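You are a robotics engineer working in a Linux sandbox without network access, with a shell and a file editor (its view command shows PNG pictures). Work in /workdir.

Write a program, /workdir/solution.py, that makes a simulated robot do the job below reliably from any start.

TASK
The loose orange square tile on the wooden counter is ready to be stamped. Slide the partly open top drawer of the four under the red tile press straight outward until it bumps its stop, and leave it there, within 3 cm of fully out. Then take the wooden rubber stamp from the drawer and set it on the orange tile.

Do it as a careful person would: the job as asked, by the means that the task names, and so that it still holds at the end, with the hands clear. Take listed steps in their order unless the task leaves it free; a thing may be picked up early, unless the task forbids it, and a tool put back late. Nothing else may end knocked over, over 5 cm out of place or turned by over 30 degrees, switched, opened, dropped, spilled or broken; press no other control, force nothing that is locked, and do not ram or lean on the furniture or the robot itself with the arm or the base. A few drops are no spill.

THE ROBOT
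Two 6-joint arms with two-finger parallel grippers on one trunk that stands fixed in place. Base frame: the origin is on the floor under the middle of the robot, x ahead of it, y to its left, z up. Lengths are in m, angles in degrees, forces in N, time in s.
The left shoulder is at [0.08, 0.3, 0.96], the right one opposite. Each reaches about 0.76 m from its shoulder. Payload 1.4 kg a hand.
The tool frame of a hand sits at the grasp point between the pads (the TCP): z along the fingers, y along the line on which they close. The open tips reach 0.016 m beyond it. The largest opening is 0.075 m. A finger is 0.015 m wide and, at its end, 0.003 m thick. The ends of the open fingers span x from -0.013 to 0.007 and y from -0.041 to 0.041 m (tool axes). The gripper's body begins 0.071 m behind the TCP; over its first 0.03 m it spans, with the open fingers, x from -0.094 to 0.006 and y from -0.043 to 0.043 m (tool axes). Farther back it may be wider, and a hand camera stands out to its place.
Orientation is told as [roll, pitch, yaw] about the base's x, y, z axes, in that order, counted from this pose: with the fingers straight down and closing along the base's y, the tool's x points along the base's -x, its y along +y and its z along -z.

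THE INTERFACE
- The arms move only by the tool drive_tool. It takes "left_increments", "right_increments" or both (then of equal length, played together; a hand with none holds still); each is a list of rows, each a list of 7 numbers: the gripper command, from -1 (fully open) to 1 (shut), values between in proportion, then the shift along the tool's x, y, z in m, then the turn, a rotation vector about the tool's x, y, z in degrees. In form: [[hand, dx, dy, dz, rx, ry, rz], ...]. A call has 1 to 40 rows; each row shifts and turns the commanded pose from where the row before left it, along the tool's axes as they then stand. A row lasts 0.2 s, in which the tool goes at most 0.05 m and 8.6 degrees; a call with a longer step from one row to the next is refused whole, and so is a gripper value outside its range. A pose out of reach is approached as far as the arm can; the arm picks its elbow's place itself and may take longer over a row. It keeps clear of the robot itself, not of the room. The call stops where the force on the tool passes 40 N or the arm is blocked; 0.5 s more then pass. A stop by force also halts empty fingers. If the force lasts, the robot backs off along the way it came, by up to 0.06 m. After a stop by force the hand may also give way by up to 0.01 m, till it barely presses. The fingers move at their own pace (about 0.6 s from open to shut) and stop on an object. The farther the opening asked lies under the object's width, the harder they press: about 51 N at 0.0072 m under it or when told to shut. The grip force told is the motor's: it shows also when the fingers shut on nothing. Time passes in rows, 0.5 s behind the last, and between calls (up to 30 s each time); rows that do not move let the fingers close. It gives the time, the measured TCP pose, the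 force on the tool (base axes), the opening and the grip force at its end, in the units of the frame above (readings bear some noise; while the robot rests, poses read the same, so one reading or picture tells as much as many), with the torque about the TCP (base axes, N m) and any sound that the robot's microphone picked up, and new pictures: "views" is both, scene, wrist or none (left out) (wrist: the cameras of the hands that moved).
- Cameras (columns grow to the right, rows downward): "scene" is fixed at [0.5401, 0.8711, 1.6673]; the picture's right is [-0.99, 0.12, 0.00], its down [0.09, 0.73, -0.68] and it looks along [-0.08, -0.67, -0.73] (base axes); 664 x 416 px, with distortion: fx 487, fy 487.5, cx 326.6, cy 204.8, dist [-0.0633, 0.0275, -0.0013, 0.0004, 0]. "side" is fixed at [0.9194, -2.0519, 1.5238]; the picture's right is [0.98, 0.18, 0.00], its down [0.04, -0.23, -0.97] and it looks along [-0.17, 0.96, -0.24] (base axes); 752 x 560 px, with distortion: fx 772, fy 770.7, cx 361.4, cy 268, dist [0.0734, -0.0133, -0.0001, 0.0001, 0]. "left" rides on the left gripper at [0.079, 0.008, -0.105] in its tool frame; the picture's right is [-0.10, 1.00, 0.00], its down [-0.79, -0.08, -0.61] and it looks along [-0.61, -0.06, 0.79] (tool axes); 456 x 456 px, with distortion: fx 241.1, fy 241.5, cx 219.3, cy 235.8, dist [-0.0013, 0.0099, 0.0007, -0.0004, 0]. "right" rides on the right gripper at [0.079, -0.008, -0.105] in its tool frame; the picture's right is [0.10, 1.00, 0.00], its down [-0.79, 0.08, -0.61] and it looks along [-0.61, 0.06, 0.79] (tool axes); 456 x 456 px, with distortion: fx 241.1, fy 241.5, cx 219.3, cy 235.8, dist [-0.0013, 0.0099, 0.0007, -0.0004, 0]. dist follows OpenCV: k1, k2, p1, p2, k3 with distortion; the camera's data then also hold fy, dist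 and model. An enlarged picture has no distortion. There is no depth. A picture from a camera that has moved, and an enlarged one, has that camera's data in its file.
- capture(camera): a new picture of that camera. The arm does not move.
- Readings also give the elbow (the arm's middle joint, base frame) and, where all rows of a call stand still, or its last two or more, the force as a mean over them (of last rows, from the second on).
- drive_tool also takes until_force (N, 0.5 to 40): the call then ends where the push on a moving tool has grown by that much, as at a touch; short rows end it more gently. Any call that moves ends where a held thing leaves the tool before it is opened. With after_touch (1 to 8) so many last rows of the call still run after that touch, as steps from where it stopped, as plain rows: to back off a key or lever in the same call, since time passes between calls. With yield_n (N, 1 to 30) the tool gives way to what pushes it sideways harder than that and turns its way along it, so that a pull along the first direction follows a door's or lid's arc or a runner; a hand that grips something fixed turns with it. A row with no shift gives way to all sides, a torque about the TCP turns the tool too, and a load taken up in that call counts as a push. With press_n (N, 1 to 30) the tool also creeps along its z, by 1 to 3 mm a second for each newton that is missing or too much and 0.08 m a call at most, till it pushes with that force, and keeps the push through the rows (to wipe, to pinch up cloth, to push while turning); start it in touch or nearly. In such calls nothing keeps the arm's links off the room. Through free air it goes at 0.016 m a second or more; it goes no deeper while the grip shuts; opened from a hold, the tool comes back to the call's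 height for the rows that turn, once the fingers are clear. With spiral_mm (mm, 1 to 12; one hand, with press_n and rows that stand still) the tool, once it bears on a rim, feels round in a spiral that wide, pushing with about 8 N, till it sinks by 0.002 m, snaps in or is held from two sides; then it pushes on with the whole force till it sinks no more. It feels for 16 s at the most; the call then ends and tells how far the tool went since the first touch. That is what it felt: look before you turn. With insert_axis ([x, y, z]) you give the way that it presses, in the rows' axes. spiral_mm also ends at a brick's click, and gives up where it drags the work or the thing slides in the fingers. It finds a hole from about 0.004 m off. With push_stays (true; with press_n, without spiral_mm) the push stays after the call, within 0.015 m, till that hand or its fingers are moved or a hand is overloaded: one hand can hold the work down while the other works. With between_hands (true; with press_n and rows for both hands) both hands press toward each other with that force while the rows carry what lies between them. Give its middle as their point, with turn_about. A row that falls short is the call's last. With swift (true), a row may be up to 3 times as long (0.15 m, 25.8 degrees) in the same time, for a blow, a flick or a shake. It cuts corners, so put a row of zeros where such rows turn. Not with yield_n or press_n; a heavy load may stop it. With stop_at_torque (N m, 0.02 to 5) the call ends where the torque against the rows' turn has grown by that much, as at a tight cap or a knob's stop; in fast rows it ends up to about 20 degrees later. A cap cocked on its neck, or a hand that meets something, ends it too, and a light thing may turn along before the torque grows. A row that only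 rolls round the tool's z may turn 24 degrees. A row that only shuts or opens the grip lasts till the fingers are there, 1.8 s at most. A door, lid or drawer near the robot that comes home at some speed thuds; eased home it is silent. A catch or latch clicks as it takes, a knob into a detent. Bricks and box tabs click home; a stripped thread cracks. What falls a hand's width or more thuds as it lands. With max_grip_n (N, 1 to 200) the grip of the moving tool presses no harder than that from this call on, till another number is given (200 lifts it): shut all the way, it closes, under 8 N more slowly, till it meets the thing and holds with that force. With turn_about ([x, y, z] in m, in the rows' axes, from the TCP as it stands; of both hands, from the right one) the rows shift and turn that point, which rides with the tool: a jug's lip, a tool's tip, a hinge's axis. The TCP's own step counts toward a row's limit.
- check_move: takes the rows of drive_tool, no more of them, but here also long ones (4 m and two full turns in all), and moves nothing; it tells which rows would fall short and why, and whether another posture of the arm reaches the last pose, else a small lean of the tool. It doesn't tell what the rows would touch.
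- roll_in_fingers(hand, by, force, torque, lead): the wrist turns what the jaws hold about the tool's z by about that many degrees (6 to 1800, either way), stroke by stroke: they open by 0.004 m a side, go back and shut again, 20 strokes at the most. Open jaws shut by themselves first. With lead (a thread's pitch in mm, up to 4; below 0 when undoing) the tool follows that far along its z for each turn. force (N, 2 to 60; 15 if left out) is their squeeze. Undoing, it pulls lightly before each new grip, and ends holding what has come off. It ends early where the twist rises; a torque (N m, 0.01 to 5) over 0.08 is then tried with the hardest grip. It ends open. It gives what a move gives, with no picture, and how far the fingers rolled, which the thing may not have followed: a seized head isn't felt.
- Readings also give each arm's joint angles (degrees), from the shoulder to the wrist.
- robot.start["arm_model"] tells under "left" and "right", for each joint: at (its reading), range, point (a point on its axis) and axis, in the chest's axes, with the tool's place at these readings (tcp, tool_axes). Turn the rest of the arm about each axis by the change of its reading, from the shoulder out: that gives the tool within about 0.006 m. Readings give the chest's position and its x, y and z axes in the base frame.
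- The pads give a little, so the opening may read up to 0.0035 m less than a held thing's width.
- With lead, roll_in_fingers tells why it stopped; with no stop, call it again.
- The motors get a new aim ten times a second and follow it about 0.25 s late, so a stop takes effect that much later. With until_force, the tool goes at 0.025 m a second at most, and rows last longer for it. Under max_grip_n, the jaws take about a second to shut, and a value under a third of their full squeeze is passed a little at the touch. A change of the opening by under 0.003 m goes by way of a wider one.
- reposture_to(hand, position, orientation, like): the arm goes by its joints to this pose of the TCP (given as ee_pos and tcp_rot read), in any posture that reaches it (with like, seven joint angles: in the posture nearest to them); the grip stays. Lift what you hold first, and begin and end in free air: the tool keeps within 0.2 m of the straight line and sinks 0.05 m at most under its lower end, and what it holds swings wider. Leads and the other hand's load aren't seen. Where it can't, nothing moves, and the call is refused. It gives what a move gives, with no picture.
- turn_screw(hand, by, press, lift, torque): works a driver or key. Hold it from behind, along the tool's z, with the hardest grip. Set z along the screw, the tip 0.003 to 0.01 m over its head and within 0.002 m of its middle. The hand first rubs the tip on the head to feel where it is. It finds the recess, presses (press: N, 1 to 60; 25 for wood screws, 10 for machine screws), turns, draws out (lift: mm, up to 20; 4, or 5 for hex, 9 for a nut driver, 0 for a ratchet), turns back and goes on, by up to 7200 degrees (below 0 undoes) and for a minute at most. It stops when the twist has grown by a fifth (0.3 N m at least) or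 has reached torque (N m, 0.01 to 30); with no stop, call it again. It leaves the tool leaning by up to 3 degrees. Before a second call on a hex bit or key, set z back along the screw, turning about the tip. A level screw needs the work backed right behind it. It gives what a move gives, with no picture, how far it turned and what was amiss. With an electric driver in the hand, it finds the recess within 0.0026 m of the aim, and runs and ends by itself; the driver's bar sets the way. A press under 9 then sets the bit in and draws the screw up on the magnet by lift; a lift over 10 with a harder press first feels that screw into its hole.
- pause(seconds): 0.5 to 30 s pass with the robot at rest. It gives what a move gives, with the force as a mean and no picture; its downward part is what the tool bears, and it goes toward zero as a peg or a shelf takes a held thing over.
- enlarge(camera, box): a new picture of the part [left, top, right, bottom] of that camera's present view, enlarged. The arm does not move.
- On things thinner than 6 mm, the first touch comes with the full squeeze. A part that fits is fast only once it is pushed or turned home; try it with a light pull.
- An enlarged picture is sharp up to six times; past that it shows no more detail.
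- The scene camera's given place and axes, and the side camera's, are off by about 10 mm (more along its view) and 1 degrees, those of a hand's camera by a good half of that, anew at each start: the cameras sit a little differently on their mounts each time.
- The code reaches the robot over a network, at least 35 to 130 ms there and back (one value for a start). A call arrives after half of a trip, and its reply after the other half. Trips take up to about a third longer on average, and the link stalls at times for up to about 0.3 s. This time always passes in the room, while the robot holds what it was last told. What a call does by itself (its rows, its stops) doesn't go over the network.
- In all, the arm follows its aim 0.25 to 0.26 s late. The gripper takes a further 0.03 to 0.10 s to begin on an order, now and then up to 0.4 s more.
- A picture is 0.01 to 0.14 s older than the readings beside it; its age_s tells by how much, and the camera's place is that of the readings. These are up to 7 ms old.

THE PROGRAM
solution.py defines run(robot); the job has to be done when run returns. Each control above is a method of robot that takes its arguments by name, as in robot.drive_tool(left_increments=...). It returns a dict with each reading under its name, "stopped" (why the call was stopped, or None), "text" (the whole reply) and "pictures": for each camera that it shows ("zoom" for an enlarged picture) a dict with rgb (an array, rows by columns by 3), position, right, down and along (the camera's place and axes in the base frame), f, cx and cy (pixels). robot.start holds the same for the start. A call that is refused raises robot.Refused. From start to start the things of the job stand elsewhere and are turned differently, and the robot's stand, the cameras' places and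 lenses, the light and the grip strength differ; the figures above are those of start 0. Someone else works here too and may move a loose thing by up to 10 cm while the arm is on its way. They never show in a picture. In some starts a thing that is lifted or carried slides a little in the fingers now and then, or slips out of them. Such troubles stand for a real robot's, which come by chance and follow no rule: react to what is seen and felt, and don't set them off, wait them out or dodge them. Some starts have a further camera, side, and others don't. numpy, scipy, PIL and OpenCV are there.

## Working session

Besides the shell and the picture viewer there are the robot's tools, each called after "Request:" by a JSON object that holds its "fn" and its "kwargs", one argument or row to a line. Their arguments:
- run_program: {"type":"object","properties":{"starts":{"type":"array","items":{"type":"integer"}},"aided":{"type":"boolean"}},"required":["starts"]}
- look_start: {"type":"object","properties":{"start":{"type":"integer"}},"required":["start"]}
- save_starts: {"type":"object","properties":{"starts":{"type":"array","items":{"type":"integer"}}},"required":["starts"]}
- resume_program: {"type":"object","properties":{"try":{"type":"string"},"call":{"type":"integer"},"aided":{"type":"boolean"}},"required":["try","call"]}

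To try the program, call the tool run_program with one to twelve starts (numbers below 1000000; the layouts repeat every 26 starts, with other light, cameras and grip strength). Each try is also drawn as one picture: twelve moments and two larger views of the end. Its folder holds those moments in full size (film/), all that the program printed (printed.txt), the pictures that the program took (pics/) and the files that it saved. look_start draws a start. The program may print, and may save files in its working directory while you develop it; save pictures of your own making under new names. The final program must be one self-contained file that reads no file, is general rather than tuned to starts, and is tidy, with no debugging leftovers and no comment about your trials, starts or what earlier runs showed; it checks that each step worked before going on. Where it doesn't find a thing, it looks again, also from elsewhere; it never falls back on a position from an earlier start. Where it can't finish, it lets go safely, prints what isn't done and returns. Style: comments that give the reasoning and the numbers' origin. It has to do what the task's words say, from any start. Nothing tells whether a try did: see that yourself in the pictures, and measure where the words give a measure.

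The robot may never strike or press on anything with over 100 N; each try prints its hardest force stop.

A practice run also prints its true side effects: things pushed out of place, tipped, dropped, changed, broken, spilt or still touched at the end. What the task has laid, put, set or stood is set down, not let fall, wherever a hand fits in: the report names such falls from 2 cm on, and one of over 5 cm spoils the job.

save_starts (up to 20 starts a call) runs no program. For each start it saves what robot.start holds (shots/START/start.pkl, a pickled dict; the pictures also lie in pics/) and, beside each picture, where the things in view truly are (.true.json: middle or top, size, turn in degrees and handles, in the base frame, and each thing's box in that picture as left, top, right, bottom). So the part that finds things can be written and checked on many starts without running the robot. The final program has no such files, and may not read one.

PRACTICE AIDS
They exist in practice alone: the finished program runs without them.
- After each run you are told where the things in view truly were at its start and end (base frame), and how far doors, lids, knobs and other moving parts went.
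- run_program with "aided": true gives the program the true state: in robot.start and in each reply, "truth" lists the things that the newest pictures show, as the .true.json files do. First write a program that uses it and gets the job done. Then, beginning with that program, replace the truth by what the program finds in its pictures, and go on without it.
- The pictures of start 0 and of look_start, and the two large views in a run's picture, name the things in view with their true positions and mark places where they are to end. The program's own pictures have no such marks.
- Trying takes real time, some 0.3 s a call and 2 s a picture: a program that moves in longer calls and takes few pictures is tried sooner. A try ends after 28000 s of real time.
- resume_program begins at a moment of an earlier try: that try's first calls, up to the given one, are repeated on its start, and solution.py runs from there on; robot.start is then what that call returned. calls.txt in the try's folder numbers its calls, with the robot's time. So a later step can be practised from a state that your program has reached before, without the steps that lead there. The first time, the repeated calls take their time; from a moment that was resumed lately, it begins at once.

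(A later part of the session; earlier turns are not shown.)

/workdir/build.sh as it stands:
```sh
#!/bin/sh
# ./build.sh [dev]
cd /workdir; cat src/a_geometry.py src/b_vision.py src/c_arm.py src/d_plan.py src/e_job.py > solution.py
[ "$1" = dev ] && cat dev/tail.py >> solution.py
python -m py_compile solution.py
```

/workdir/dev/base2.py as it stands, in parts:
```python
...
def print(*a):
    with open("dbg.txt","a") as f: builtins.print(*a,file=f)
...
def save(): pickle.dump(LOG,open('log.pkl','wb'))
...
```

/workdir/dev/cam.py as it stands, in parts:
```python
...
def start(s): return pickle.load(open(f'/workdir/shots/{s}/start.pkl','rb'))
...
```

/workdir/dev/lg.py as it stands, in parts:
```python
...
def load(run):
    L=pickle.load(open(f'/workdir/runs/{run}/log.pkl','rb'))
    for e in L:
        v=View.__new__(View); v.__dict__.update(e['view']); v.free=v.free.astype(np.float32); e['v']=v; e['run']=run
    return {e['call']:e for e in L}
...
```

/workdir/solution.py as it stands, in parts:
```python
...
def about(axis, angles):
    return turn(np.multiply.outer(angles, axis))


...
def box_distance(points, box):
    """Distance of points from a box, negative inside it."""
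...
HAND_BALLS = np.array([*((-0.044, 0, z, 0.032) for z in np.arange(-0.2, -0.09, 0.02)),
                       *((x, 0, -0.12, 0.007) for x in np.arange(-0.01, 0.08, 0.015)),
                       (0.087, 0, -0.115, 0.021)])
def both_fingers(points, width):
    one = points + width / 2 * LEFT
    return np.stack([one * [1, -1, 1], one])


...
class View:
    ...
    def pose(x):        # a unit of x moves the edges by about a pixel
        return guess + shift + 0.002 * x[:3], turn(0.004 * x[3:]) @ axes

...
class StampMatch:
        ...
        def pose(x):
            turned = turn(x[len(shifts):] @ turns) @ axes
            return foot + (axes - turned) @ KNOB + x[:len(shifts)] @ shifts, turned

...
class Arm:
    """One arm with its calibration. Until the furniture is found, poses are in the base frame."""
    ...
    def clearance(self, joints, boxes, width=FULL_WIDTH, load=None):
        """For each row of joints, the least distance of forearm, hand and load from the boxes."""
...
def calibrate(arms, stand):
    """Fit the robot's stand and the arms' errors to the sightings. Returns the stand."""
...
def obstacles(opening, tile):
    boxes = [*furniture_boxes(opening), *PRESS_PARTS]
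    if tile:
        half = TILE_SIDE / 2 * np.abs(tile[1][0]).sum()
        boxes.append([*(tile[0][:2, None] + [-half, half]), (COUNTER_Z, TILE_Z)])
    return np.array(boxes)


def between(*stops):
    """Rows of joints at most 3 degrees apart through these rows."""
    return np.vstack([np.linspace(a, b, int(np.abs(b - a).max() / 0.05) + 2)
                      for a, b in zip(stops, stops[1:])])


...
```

```bash
cd /workdir && ./build.sh && md5sum solution.py && ls runs/033_start335 && cat runs/033_start335/dbg.txt | cut -c1-260
```

```text
83353610234bb9526f5ef2ffff855c2c  solution.py
calls.txt
dbg.txt
film
film.png
log.pkl
mov.pkl
pics
printed.txt
solution.py
  0.0  > find_furniture
 13.7   recognise True [-0.562  0.436 -0.729] fit 0.58 (2.5s)
 17.3  look r #12 fit 0.59 d [ 2  1 -1] mm 0.1 deg op 0.096 (1.2s)
 19.6  look l #14 fit 0.55 d [ 25 -33  -3] mm 1.1 deg op  
 19.6  spot_tile [0.065 0.223 0.921] TRUE [0.062 0.224 0.915] yaw -104.0 tilt 0 
 19.6  > grip_handle
 19.6   plan_pull az 0 dip 25 roll 90 slant 65 y 0.00 
 28.6   look r #18 fit 0.63 d [-3 -1 -2] mm 0.9 deg op 0.100 (1.1s)
 31.5   settle r err [-2.1 -0.5 -1.5] mm 0.5 deg 
 32.6   look r #21 fit 0.63 d [-2  0  1] mm 0.2 deg op  
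 35.1   settle r err [ 1.6 -0.3  1.9] mm 0.4 deg 
 36.5   settle r err [-0.4  0.4  0.3] mm 0.3 deg 
 38.1   open_to r 0.0116 at [-0.103  0.003  0.8  ] az 0 dip 25 roll 90 slant 65 
 38.1  > pull
 43.5   slide r [-0.35 -0.   -0.  ] -> [-0.454  0.004  0.798] F [6.2, 1.6, -9.3] 
 47.9   STOP call 26 stopped in row 20 (right hand): the force on the tool changed by as much as was asked; the commanded pose now lies on the row's line, as far along as  [[-0.6, 0.7, 0.4]]
 47.9   slide r [-0.04 -0.   -0.  ] -> [-0.481  0.002  0.797] F [-0.6, 0.7, 0.4] 
 47.9  > release_handle
 60.0  look r #31 fit 0.54 d [ 3 -3 -1] mm 0.5 deg op 0.474 
 62.1  look r #33 fit 0.55 d [ 0 -1  0] mm 0.1 deg op  
 62.1  spot_stamp True ov 0.76 mid [0.    0.121 0.794] tilt 0 yaw -4 TRUE [-0.006  0.121  0.795] yaw -11.0 tilt 0 
 62.1  > seek_stamp
 65.9   look l #36 fit 0.54 d [1 3 5] mm 0.3 deg op  
 65.9   spot_tile [0.061 0.222 0.921] TRUE [0.062 0.224 0.915] yaw -104.0 tilt 0 
 65.9   spot_stamp True ov 0.87 mid [-0.005  0.118  0.794] tilt 0 yaw -11 TRUE [-0.006  0.121  0.795] yaw -11.0 tilt 0 
 65.9  > close_in
 68.3   plan_grip to [0.061 0.222 0.921] 72 az 5 dip 50 roll 180 slant 0 gap 0.027 q [  29.   68.   52.   53.  127. -106.] 
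 77.7   look l #40 fit 0.00 d [0 0 0] mm 0.0 deg op  
 77.7   spot_stamp True ov 0.93 mid [-0.006  0.121  0.794] tilt 0 yaw -11 TRUE [-0.006  0.121  0.795] yaw -11.0 tilt 0 
 79.7   settle l err [-2.1 -1.  -0.7] mm 0.5 deg 
 80.8   look l #43 fit 0.00 d [0 0 0] mm 0.0 deg op  
 80.8   spot_stamp True ov 0.92 mid [-0.004  0.122  0.794] tilt 0 yaw -11 TRUE [-0.006  0.121  0.795] yaw -11.0 tilt 0 
 83.6   settle l err [-0.6  1.1 -1.5] mm 0.6 deg 
 85.0  open_to l 0.0255 at [-0.004  0.122  0.819] az 6 dip 50 roll -179 slant -1 
 89.2  look l #50 fit 0.00 d [0 0 0] mm 0.0 deg op  
 89.2  spot_tile no 
 89.2  haul held True w 0.0255 ov 0.95 mid [-0.024  0.123  0.821] tilt 1 yaw -10 TRUE [-0.023  0.124  0.821] yaw -11.0 tilt 1 
 89.2  > carry_to_tile
 98.1   look l #54 fit 0.71 d [-2 -5  2] mm 0.7 deg op  
 98.1   spot_tile [0.092 0.212 0.921] TRUE [0.09  0.214 0.915] yaw -98.0 tilt 0 
 98.1   haul held True w 0.0255 ov 0.89 mid [0.057 0.215 0.988] tilt 1 yaw -6 TRUE [0.057 0.218 0.986] yaw -6.0 tilt 1 
 98.1   plan_carry None 
 98.1   plan_carry None 
102.6   look l #58 fit 0.00 d [0 0 0] mm 0.0 deg op  
102.6   spot_tile [0.093 0.214 0.921] TRUE [0.09  0.214 0.915] yaw -98.0 tilt 0 
102.6   haul held True w 0.0255 ov 0.91 mid [0.077 0.229 0.988] tilt 0 yaw -0 TRUE [0.077 0.232 0.987] yaw -1.0 tilt 0 
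102.6  > lower
105.2   settle l err [ 0.1 -0.3 -2.1] mm 0.1 deg 
109.0   touch_down -> [0.077 0.229 0.983] F [7.5, -4.1, 3.6] TRUE [0.077 0.233 0.957] yaw 0.0 tilt 1 | time_s: 109.0 left_ee_pos: [0.574, 0.2922, 0.9717] left_tcp_rot: [-4.9, 38.6, -124.2] left_force: [7 
110.2  > put_back
110.2  > leave_stamp
113.9  > seek_stamp
122.6   look l #67 fit 0.61 d [-2  5  0] mm 0.5 deg op  
122.6   spot_tile [0.093 0.211 0.921] TRUE [0.091 0.214 0.915] yaw -98.0 tilt 0 
122.6   spot_stamp True ov 0.94 mid [0.078 0.229 0.956] tilt 0 yaw -2 TRUE [0.078 0.232 0.956] yaw 0.0 tilt 0 
124.9  look r #69 fit 0.54 d [0 1 0] mm 0.1 deg op 0.474 
```

```bash
cd /workdir && python3 - <<'E'
import pickle, numpy as np, importlib.util
sp=importlib.util.spec_from_file_location('s','solution.py'); s=importlib.util.module_from_spec(sp); sp.loader.exec_module(s)
np.set_printoptions(precision=3,suppress=True,linewidth=200)
L=pickle.load(open('runs/033_start335/log.pkl','rb')); M=pickle.load(open('runs/033_start335/mov.pkl','rb'))
C=s.about(s.UP,np.pi/4)
for e in L:
    t=e['true'].get('terracotta tile'); o=e['true'].get('o')
    p,R=e['pose']
    c=(np.array(t['centre'])-o)@C
    msg=''
    if e['hand']=='left':
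        box=s.obstacles(.475,(c,s.about(s.UP,np.radians(t['yaw']-45))))[-1]
        pts=p+s.HAND_BALLS[:,:3]@R.T
        g=(s.box_distance(pts,box)-s.HAND_BALLS[:,3]).min()
        f=p+np.vstack([s.both_fingers(s.FINGER,.05).reshape(-1,3),s.PALM])@R.T
        msg='hand-to-tile gap %.3f'%min(g,s.box_distance(f,box).min())
    print(e['call'],e['hand'],'tile',c,t['yaw'],'tcp',p,msg)
E
python3 -c "
from PIL import Image, ImageDraw
import glob
fs=sorted(glob.glob('/workdir/runs/033_start335/pics/*_left.png'))[3:]
W=380
im=Image.new('RGB',(W*4,W*2))
for i,k in enumerate(fs[:8]):
    p=Image.open(k).convert('RGB').resize((W,W))
    ImageDraw.Draw(p).text((5,5),k[-12:],fill=(255,0,0))
    im.paste(p,((i%4)*W,(i//4)*W))
im.save('/tmp/m335b.png')
"
```

```text
12 right tile [0.062 0.224 0.915] -59.0 tcp [-0.373 -0.001  1.008] 
14 left tile [0.062 0.224 0.915] -59.0 tcp [-0.023  0.349  1.101] hand-to-tile gap 0.172
18 right tile [0.062 0.224 0.915] -59.0 tcp [-0.222 -0.     0.852] 
21 right tile [0.062 0.224 0.915] -59.0 tcp [-0.162  0.002  0.822] 
31 right tile [0.062 0.224 0.915] -59.0 tcp [-0.518 -0.049  1.081] 
33 right tile [0.062 0.224 0.915] -59.0 tcp [-0.518 -0.05   1.081] 
36 left tile [0.062 0.224 0.915] -59.0 tcp [-0.061  0.23   0.996] hand-to-tile gap 0.068
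40 left tile [0.09  0.214 0.915] -53.0 tcp [-0.043  0.116  0.865] hand-to-tile gap 0.081
43 left tile [0.09  0.214 0.915] -53.0 tcp [-0.028  0.119  0.842] hand-to-tile gap 0.076
50 left tile [0.09  0.214 0.915] -53.0 tcp [-0.023  0.123  0.845] hand-to-tile gap 0.074
54 left tile [0.09  0.214 0.915] -53.0 tcp [0.057 0.215 1.012] hand-to-tile gap 0.075
58 left tile [0.09  0.214 0.915] -53.0 tcp [0.077 0.229 1.013] hand-to-tile gap 0.075
67 left tile [0.091 0.214 0.915] -53.0 tcp [-0.004  0.313  1.094] hand-to-tile gap 0.165
69 right tile [0.091 0.214 0.915] -53.0 tcp [-0.518 -0.05   1.082] 
```

View /tmp/m335b.png

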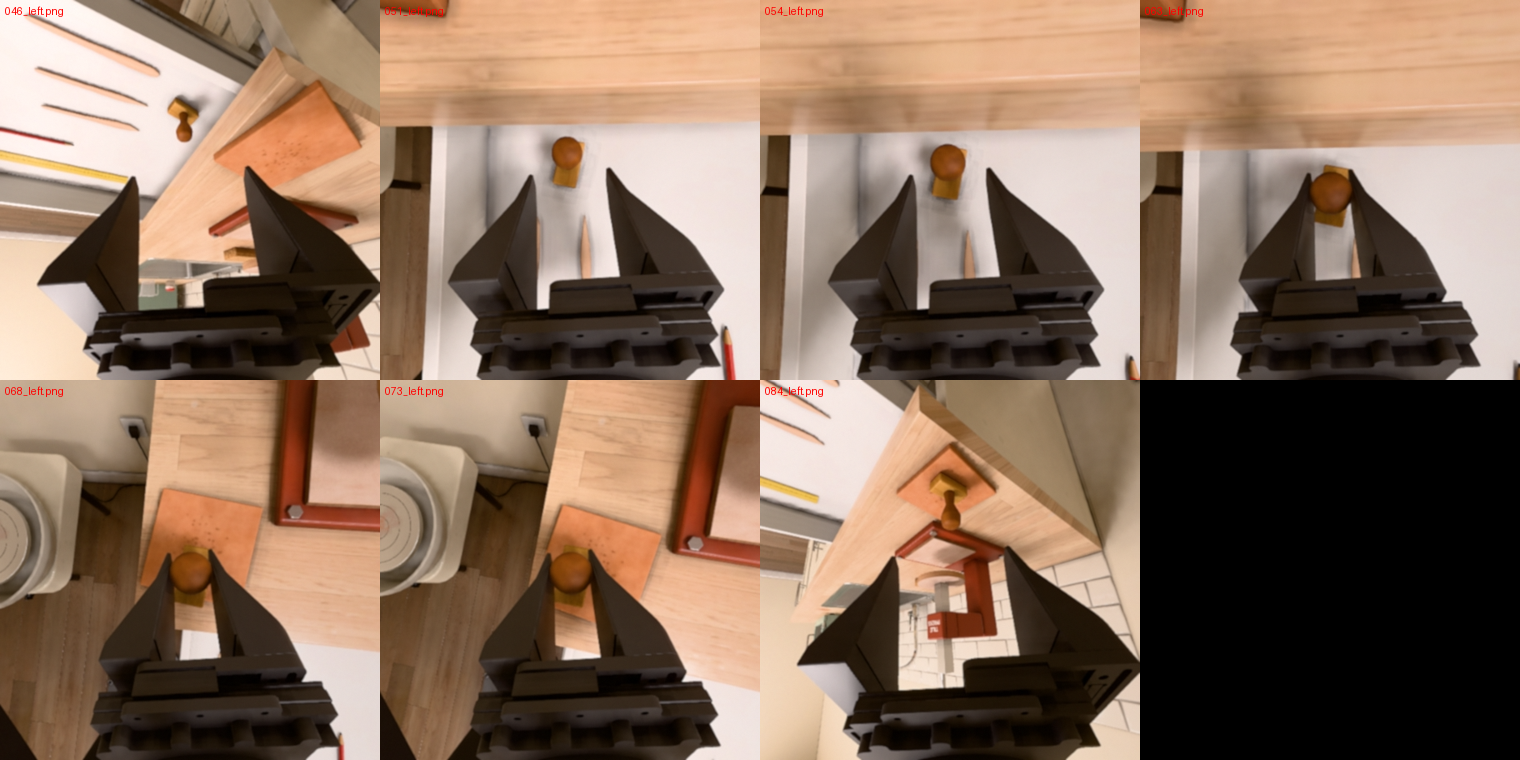

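```bash
cd /workdir && ls shots | head -40 | tr '\n' ' '; python3 - <<'E'
import pickle, numpy as np, importlib.util, glob
from scipy.optimize import least_squares
sp=importlib.util.spec_from_file_location('s','solution.py'); s=importlib.util.module_from_spec(sp); sp.loader.exec_module(s)
np.set_printoptions(precision=3,suppress=True,linewidth=200)
L=pickle.load(open('runs/033_start335/log.pkl','rb')); M=pickle.load(open('runs/033_start335/mov.pkl','rb'))
class R: start=pickle.load(open(sorted(glob.glob('shots/*/start.pkl'))[0],'rb'))
arm=s.Arm(R,'left')
# calibrate from the logged (joints, pose) pairs of this try
for e in L:
    if e['hand']=='left':
        m=[m for m in M if m['hand']=='left' and m['call']<e['call']][-1]
        arm.sightings.append((m['q1'],*e['pose']))
st=s.calibrate([arm],np.array([-0.562,0.436,-0.729])); st=s.calibrate([arm],st)
print('\nresiduals mm',[round(1000*np.linalg.norm(arm.pose(q)[0]-p)) for q,p,_ in arm.sightings])
tile=(np.array([0.062,0.224,0.915]),s.about(s.UP,np.radians(-104)))
box=s.obstacles(.475,tile)[-1:]
for m in M:
    if m['hand']=='left' and 30<m['call']<42:
        path=s.between(m['q0'],*m['path'])
        g=arm.clearance(path,box,0.075)
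        print('call',m['call'],'rows',len(m['rows']),'least gap to tile %.3f'%g.min(),'at',arm.pose(path[g.argmin()])[0],'stopped',m['stopped'])
E
md5sum solution.py
```

```text
0 1 10 11 12 13 14 15 16 17 18 19 2 20 21 22 23 24 25 3 4 5 6 7 8 9 
residuals mm [6, 4, 5, 5, 4, 5, 6, 0]
call 34 rows 8 least gap to tile 0.076 at [-0.066  0.229  1.001] stopped None
call 38 rows 35 least gap to tile 0.038 at [-0.072  0.168  0.939] stopped None
call 41 rows 4 least gap to tile 0.058 at [-0.042  0.116  0.859] stopped None
83353610234bb9526f5ef2ffff855c2c  solution.py
```

Request:
{"fn": "run_program", "kwargs": {
  "starts": [4101,7302,15003,26404,51205,88806,123407,345608,612309,987610]
}}

```text
start 4101: the program ran to its end; ended at 116 s after 65 calls; force stops 0; side effects: none; picture: runs/034_start4101/film.png
truly, at the start (base frame, m): top counter drawer middle [0.784, 0.171, 0.779], slid to 0.1 (shut 0.0, open 0.475); terracotta tile middle [0.606, 0.33, 0.915], turned 134.0 degrees; press ram middle [0.785, 0.247, 1.048], slid to -0.0 (shut 0.0, open 0.05)
truly, at the end (base frame, m): top counter drawer middle [0.518, -0.094, 0.779], slid to 0.475 (shut 0.0, open 0.475); rubber stamp middle [0.599, 0.323, 0.956], turned 87.0 degrees; terracotta tile middle [0.606, 0.33, 0.915], turned 133.0 degrees; press ram middle [0.785, 0.247, 1.048], slid to -0.0 (shut 0.0, open 0.05); slant-end wooden modelling tool middle [0.426, -0.129, 0.762], turned 49.0 degrees; pencil middle [0.53, -0.153, 0.763], turned 48.0 degrees; press lever middle [0.88, 0.236, 1.218], turned to -0.0 degrees (shut 0.0, open 100.0); pointed wooden modelling tool middle [0.384, -0.087, 0.762], turned 47.0 degrees; round-end wooden modelling tool middle [0.342, -0.045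, 0.762], turned 45.0 degrees
truly, parts that move: top counter drawer slides from 0 (shut) to 475 (open) mm: 100 at the start, 99.9 to 475 on the way, 475 at the end; press ram slides from 0 (shut) to 50 (open) mm: -0 at the start, -0 to -0 on the way, -0 at the end; second counter drawer slides from 0 (shut) to 475 (open) mm: 0 at the start, 0 to 0 on the way, 0 at the end; third counter drawer slides from 0 (shut) to 475 (open) mm: 0 at the start, 0 to 0 on the way, 0 at the end; press lever turns from 0 (shut) to 100 (open) degrees: -0 at the start, -0 to -0 on the way, -0 at the end
The drawer is out at its stop and the stamp stands on the tile.

start 7302: the program ran to its end; ended at 116 s after 69 calls; force stops 0; side effects: none; picture: runs/034_start7302/film.png
truly, at the start (base frame, m): top counter drawer middle [0.819, 0.207, 0.779], slid to 0.1 (shut 0.0, open 0.475); terracotta tile middle [0.69, 0.194, 0.915], turned -45.0 degrees; round-end wooden modelling tool middle [0.752, 0.366, 0.762], turned 45.0 degrees; pointed wooden modelling tool middle [0.795, 0.324, 0.762], turned 47.0 degrees; small ring mould middle [0.759, 0.331, 0.632], turned 45.0 degrees
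truly, at the end (base frame, m): top counter drawer middle [0.554, -0.058, 0.779], slid to 0.475 (shut 0.0, open 0.475); rubber stamp middle [0.692, 0.196, 0.956], turned -134.0 degrees; terracotta tile middle [0.69, 0.194, 0.915], turned -45.0 degrees; press ram middle [0.82, 0.283, 1.048], slid to -0.0 (shut 0.0, open 0.05); round-end wooden modelling tool middle [0.487, 0.101, 0.762], turned 45.0 degrees; pointed wooden modelling tool middle [0.53, 0.059, 0.762], turned 47.0 degrees; press lever middle [0.916, 0.271, 1.218], turned to -0.0 degrees (shut 0.0, open 100.0); slant-end wooden modelling tool middle [0.572, 0.016, 0.762], turned 49.0 degrees; pencil middle [0.565, -0.118, 0.763], turned 48.0 degrees
truly, parts that move: top counter drawer slides from 0 (shut) to 475 (open) mm: 100 at the start, 100 to 475 on the way, 475 at the end; press ram slides from 0 (shut) to 50 (open) mm: -0 at the start, -0 to -0 on the way, -0 at the end; second counter drawer slides from 0 (shut) to 475 (open) mm: 0 at the start, 0 to 0 on the way, 0 at the end; third counter drawer slides from 0 (shut) to 475 (open) mm: 0 at the start, 0 to 0 on the way, 0 at the end; press lever turns from 0 (shut) to 100 (open) degrees: -0 at the start, -0 to -0 on the way, -0 at the end
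The drawer is out at its stop and the stamp stands on the tile.

start 15003: the program ran to its end; ended at 117 s after 68 calls; force stops 0; side effects: none; picture: runs/034_start15003/film.png
truly, at the start (base frame, m): top counter drawer middle [0.784, 0.242, 0.779], slid to 0.1 (shut 0.0, open 0.475); terracotta tile middle [0.598, 0.381, 0.915], turned -52.0 degrees; round-end wooden modelling tool middle [0.68, 0.298, 0.762], turned 45.0 degrees; pointed wooden modelling tool middle [0.722, 0.255, 0.762], turned 47.0 degrees; slant-end wooden modelling tool middle [0.764, 0.213, 0.762], turned 49.0 degrees; press ram middle [0.785, 0.318, 1.048], slid to -0.0 (shut 0.0, open 0.05); pencil middle [0.795, 0.182, 0.763], turned 48.0 degrees
truly, at the end (base frame, m): top counter drawer middle [0.519, -0.023, 0.779], slid to 0.4749 (shut 0.0, open 0.475); rubber stamp middle [0.598, 0.378, 0.956], turned -56.0 degrees; terracotta tile middle [0.598, 0.381, 0.915], turned -52.0 degrees; press ram middle [0.785, 0.318, 1.048], slid to -0.0 (shut 0.0, open 0.05); press lever middle [0.88, 0.307, 1.218], turned to -0.0 degrees (shut 0.0, open 100.0); pencil middle [0.53, -0.083, 0.763], turned 48.0 degrees; slant-end wooden modelling tool middle [0.499, -0.052, 0.762], turned 49.0 degrees
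truly, parts that move: top counter drawer slides from 0 (shut) to 475 (open) mm: 100 at the start, 100 to 475 on the way, 474.9 at the end; press ram slides from 0 (shut) to 50 (open) mm: -0 at the start, -0 to -0 on the way, -0 at the end; second counter drawer slides from 0 (shut) to 475 (open) mm: 0 at the start, 0 to 0 on the way, 0 at the end; third counter drawer slides from 0 (shut) to 475 (open) mm: 0 at the start, 0 to 0 on the way, 0 at the end; press lever turns from 0 (shut) to 100 (open) degrees: -0 at the start, -0 to -0 on the way, -0 at the end
The drawer is out at its stop and the stamp stands on the tile.

start 26404: the program ran to its end; ended at 124 s after 71 calls; force stops 0; side effects: none; picture: runs/034_start26404/film.png
truly, at the start (base frame, m): top counter drawer middle [0.819, 0.277, 0.779], slid to 0.1 (shut 0.0, open 0.475); terracotta tile middle [0.637, 0.416, 0.915], turned 171.0 degrees; round-end wooden modelling tool middle [0.705, 0.343, 0.762], turned 45.0 degrees; pointed wooden modelling tool middle [0.747, 0.301, 0.762], turned 47.0 degrees; slant-end wooden modelling tool middle [0.79, 0.258, 0.762], turned 49.0 degrees
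truly, at the end (base frame, m): top counter drawer middle [0.554, 0.012, 0.779], slid to 0.475 (shut 0.0, open 0.475); rubber stamp middle [0.64, 0.42, 0.956], turned -62.0 degrees; terracotta tile middle [0.638, 0.417, 0.915], turned 171.0 degrees; press ram middle [0.82, 0.354, 1.048], slid to -0.0 (shut 0.0, open 0.05); press lever middle [0.916, 0.342, 1.218], turned to -0.0 degrees (shut 0.0, open 100.0)
truly, parts that move: top counter drawer slides from 0 (shut) to 475 (open) mm: 100 at the start, 100 to 475 on the way, 475 at the end; press ram slides from 0 (shut) to 50 (open) mm: -0 at the start, -0 to -0 on the way, -0 at the end; second counter drawer slides from 0 (shut) to 475 (open) mm: 0 at the start, 0 to 0 on the way, 0 at the end; third counter drawer slides from 0 (shut) to 475 (open) mm: 0 at the start, 0 to 0 on the way, 0 at the end; press lever turns from 0 (shut) to 100 (open) degrees: -0 at the start, -0 to -0 on the way, -0 at the end
The drawer is out at its stop and the stamp stands on the tile.

start 51205: the program ran to its end; ended at 115 s after 65 calls; force stops 0; side effects: none; picture: runs/034_start51205/film.png
truly, at the start (base frame, m): top counter drawer middle [0.784, 0.242, 0.779], slid to 0.1 (shut 0.0, open 0.475); terracotta tile middle [0.665, 0.424, 0.915], turned 158.0 degrees; round-end wooden modelling tool middle [0.678, 0.299, 0.762], turned 45.0 degrees; pointed wooden modelling tool middle [0.721, 0.257, 0.762], turned 47.0 degrees; slant-end wooden modelling tool middle [0.763, 0.214, 0.762], turned 49.0 degrees; press ram middle [0.785, 0.318, 1.048], slid to -0.0 (shut 0.0, open 0.05); pencil middle [0.795, 0.182, 0.763], turned 48.0 degrees
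truly, at the end (base frame, m): top counter drawer middle [0.519, -0.023, 0.779], slid to 0.4749 (shut 0.0, open 0.475); rubber stamp middle [0.666, 0.425, 0.956], turned 95.0 degrees; terracotta tile middle [0.666, 0.425, 0.915], turned 159.0 degrees; press ram middle [0.785, 0.318, 1.048], slid to -0.0 (shut 0.0, open 0.05); press lever middle [0.88, 0.307, 1.218], turned to -0.0 degrees (shut 0.0, open 100.0); pencil middle [0.53, -0.083, 0.763], turned 48.0 degrees
truly, parts that move: top counter drawer slides from 0 (shut) to 475 (open) mm: 100 at the start, 100 to 475 on the way, 474.9 at the end; press ram slides from 0 (shut) to 50 (open) mm: -0 at the start, -0 to -0 on the way, -0 at the end; second counter drawer slides from 0 (shut) to 475 (open) mm: 0 at the start, 0 to 0 on the way, 0 at the end; press lever turns from 0 (shut) to 100 (open) degrees: -0 at the start, -0 to -0 on the way, -0 at the end
The drawer is out at its stop and the stamp stands on the tile.

start 88806: the program ran to its end; ended at 118 s after 65 calls; force stops 0; side effects: none; picture: runs/034_start88806/film.png
truly, at the start (base frame, m): top counter drawer middle [0.784, 0.242, 0.779], slid to 0.1 (shut 0.0, open 0.475); terracotta tile middle [0.625, 0.395, 0.915], turned 126.0 degrees; round-end wooden modelling tool middle [0.684, 0.293, 0.762], turned 45.0 degrees; pointed wooden modelling tool middle [0.727, 0.25, 0.762], turned 47.0 degrees; slant-end wooden modelling tool middle [0.769, 0.208, 0.762], turned 49.0 degrees; press ram middle [0.785, 0.318, 1.048], slid to -0.0 (shut 0.0, open 0.05); pencil middle [0.795, 0.182, 0.763], turned 48.0 degrees
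truly, at the end (base frame, m): top counter drawer middle [0.519, -0.023, 0.779], slid to 0.4749 (shut 0.0, open 0.475); rubber stamp middle [0.632, 0.395, 0.956], turned -148.0 degrees; terracotta tile middle [0.625, 0.395, 0.915], turned 126.0 degrees; press ram middle [0.785, 0.318, 1.048], slid to -0.0 (shut 0.0, open 0.05); press lever middle [0.88, 0.307, 1.218], turned to -0.0 degrees (shut 0.0, open 100.0); pencil middle [0.53, -0.083, 0.763], turned 48.0 degrees; slant-end wooden modelling tool middle [0.504, -0.057, 0.762], turned 49.0 degrees
truly, parts that move: top counter drawer slides from 0 (shut) to 475 (open) mm: 100 at the start, 100 to 475 on the way, 474.9 at the end; press ram slides from 0 (shut) to 50 (open) mm: -0 at the start, -0 to -0 on the way, -0 at the end; second counter drawer slides from 0 (shut) to 475 (open) mm: 0 at the start, 0 to 0 on the way, 0 at the end; press lever turns from 0 (shut) to 100 (open) degrees: -0 at the start, -0 to -0 on the way, -0 at the end
The drawer is out at its stop and the stamp stands on the tile.

start 123407: the program ran to its end; ended at 123 s after 65 calls; force stops 0; side effects: none; picture: runs/034_start123407/film.png
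truly, at the start (base frame, m): top counter drawer middle [0.784, 0.242, 0.779], slid to 0.1 (shut 0.0, open 0.475); terracotta tile middle [0.665, 0.424, 0.915], turned 158.0 degrees; round-end wooden modelling tool middle [0.678, 0.299, 0.762], turned 45.0 degrees; pointed wooden modelling tool middle [0.721, 0.257, 0.762], turned 47.0 degrees; slant-end wooden modelling tool middle [0.763, 0.214, 0.762], turned 49.0 degrees; press ram middle [0.785, 0.318, 1.048], slid to -0.0 (shut 0.0, open 0.05); pencil middle [0.795, 0.182, 0.763], turned 48.0 degrees
truly, at the end (base frame, m): top counter drawer middle [0.519, -0.023, 0.779], slid to 0.4748 (shut 0.0, open 0.475); rubber stamp middle [0.666, 0.424, 0.956], turned 97.0 degrees; terracotta tile middle [0.666, 0.425, 0.915], turned 158.0 degrees; press ram middle [0.785, 0.318, 1.048], slid to -0.0 (shut 0.0, open 0.05); press lever middle [0.88, 0.307, 1.218], turned to -0.0 degrees (shut 0.0, open 100.0); pencil middle [0.53, -0.083, 0.763], turned 48.0 degrees
truly, parts that move: top counter drawer slides from 0 (shut) to 475 (open) mm: 100 at the start, 100 to 475 on the way, 474.8 at the end; press ram slides from 0 (shut) to 50 (open) mm: -0 at the start, -0 to -0 on the way, -0 at the end; second counter drawer slides from 0 (shut) to 475 (open) mm: 0 at the start, 0 to 0 on the way, 0 at the end; press lever turns from 0 (shut) to 100 (open) degrees: -0 at the start, -0 to -0 on the way, -0 at the end
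The drawer is out at its stop and the stamp stands on the tile.

start 345608: the program ran to its end; ended at 115 s after 65 calls; force stops 0; side effects: none; picture: runs/034_start345608/film.png
truly, at the start (base frame, m): top counter drawer middle [0.784, 0.242, 0.779], slid to 0.1 (shut 0.0, open 0.475); rubber stamp middle [0.869, 0.322, 0.795], turned 161.0 degrees; terracotta tile middle [0.625, 0.395, 0.915], turned 126.0 degrees; round-end wooden modelling tool middle [0.684, 0.293, 0.762], turned 45.0 degrees; pointed wooden modelling tool middle [0.727, 0.25, 0.762], turned 47.0 degrees; slant-end wooden modelling tool middle [0.769, 0.208, 0.762], turned 49.0 degrees; press ram middle [0.785, 0.318, 1.048], slid to -0.0 (shut 0.0, open 0.05); pencil middle [0.795, 0.182, 0.763], turned 48.0 degrees
truly, at the end (base frame, m): top counter drawer middle [0.519, -0.023, 0.779], slid to 0.475 (shut 0.0, open 0.475); rubber stamp middle [0.629, 0.394, 0.956], turned -174.0 degrees; terracotta tile middle [0.627, 0.395, 0.915], turned 126.0 degrees; press ram middle [0.785, 0.318, 1.048], slid to -0.0 (shut 0.0, open 0.05); press lever middle [0.88, 0.307, 1.218], turned to -0.0 degrees (shut 0.0, open 100.0); pencil middle [0.53, -0.083, 0.763], turned 48.0 degrees; slant-end wooden modelling tool middle [0.504, -0.057, 0.762], turned 49.0 degrees
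truly, parts that move: top counter drawer slides from 0 (shut) to 475 (open) mm: 100 at the start, 100 to 475 on the way, 475 at the end; press ram slides from 0 (shut) to 50 (open) mm: -0 at the start, -0 to -0 on the way, -0 at the end; second counter drawer slides from 0 (shut) to 475 (open) mm: 0 at the start, 0 to 0 on the way, 0 at the end; press lever turns from 0 (shut) to 100 (open) degrees: -0 at the start, -0 to -0 on the way, -0 at the end
The drawer is out at its stop and the stamp stands on the tile.

start 612309: the program ran to its end; ended at 117 s after 67 calls; force stops 0; side effects: none; picture: runs/034_start612309/film.png
truly, at the start (base frame, m): top counter drawer middle [0.819, 0.207, 0.779], slid to 0.1 (shut 0.0, open 0.475); terracotta tile middle [0.638, 0.307, 0.915], turned -28.0 degrees; slant-end wooden modelling tool middle [0.737, 0.24, 0.762], turned 49.0 degrees; small ring mould middle [0.759, 0.331, 0.632], turned 45.0 degrees
truly, at the end (base frame, m): top counter drawer middle [0.554, -0.058, 0.779], slid to 0.4749 (shut 0.0, open 0.475); rubber stamp middle [0.639, 0.306, 0.956], turned -63.0 degrees; terracotta tile middle [0.638, 0.307, 0.915], turned -28.0 degrees; press ram middle [0.82, 0.283, 1.048], slid to -0.0 (shut 0.0, open 0.05); round-end wooden modelling tool middle [0.387, 0.06, 0.762], turned 45.0 degrees; pointed wooden modelling tool middle [0.429, 0.018, 0.762], turned 47.0 degrees; press lever middle [0.916, 0.271, 1.218], turned to -0.0 degrees (shut 0.0, open 100.0); slant-end wooden modelling tool middle [0.472, -0.025, 0.762], turned 49.0 degrees; pencil middle [0.565, -0.118, 0.763], turned 48.0 degrees
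truly, parts that move: top counter drawer slides from 0 (shut) to 475 (open) mm: 100 at the start, 100 to 475 on the way, 474.9 at the end; press ram slides from 0 (shut) to 50 (open) mm: -0 at the start, -0 to -0 on the way, -0 at the end; second counter drawer slides from 0 (shut) to 475 (open) mm: 0 at the start, 0 to 0 on the way, 0 at the end; press lever turns from 0 (shut) to 100 (open) degrees: -0 at the start, -0 to -0 on the way, -0 at the end
The drawer is out at its stop and the stamp stands on the tile.

start 987610: the program ran to its end; ended at 124 s after 69 calls; force stops 0; side effects: none; picture: runs/034_start987610/film.png
truly, at the start (base frame, m): top counter drawer middle [0.784, 0.242, 0.779], slid to 0.1 (shut 0.0, open 0.475); rubber stamp middle [0.957, 0.362, 0.795], turned 34.0 degrees; terracotta tile middle [0.627, 0.407, 0.915], turned -14.0 degrees; press ram middle [0.785, 0.318, 1.048], slid to -0.0 (shut 0.0, open 0.05); pencil middle [0.795, 0.182, 0.763], turned 48.0 degrees
truly, at the end (base frame, m): top counter drawer middle [0.519, -0.023, 0.779], slid to 0.4749 (shut 0.0, open 0.475); rubber stamp middle [0.632, 0.405, 0.956], turned 63.0 degrees; terracotta tile middle [0.629, 0.408, 0.915], turned -15.0 degrees; press ram middle [0.785, 0.318, 1.048], slid to -0.0 (shut 0.0, open 0.05); press lever middle [0.88, 0.307, 1.218], turned to -0.0 degrees (shut 0.0, open 100.0); round-end wooden modelling tool middle [0.478, 0.163, 0.762], turned 45.0 degrees; pointed wooden modelling tool middle [0.52, 0.12, 0.762], turned 47.0 degrees; pencil middle [0.53, -0.083, 0.763], turned 48.0 degrees
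truly, parts that move: top counter drawer slides from 0 (shut) to 475 (open) mm: 100 at the start, 99.9 to 475 on the way, 474.9 at the end; press ram slides from 0 (shut) to 50 (open) mm: -0 at the start, -0 to -0 on the way, -0 at the end; second counter drawer slides from 0 (shut) to 475 (open) mm: 0 at the start, 0 to 0 on the way, 0 at the end; press lever turns from 0 (shut) to 100 (open) degrees: -0 at the start, -0 to -0 on the way, -0 at the end; third counter drawer slides from 0 (shut) to 475 (open) mm: 0 at the start, 0 to 0 on the way, 0 at the end
The drawer is out at its stop and the stamp stands on the tile.
```

View /workdir/runs/034_start987610/film.png

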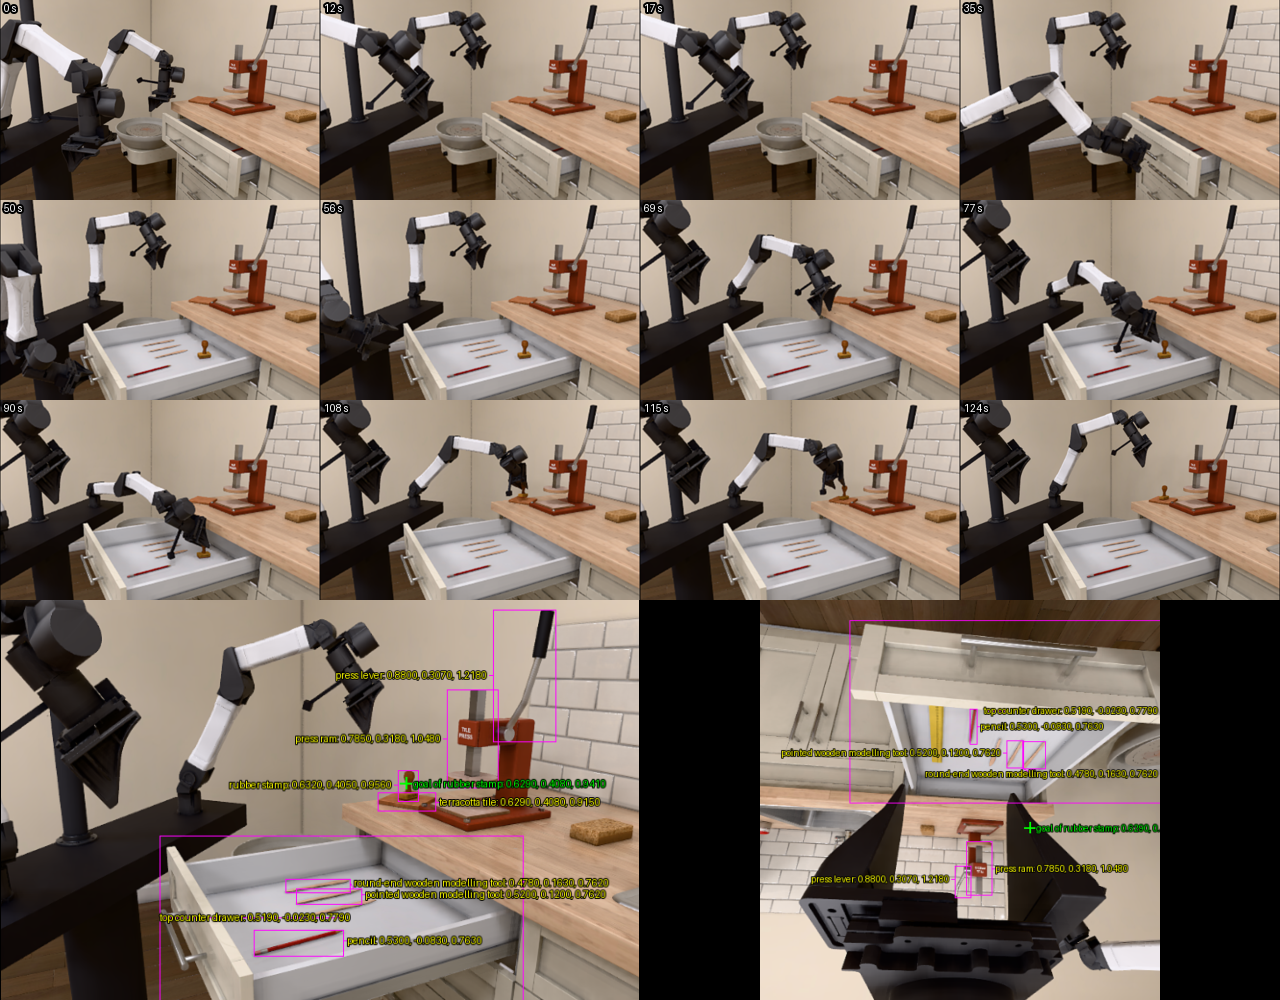

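```bash
cd /workdir && md5sum solution.py runs/034_start987610/solution.py
```

```text
83353610234bb9526f5ef2ffff855c2c  solution.py
83353610234bb9526f5ef2ffff855c2c  runs/034_start987610/solution.py
```

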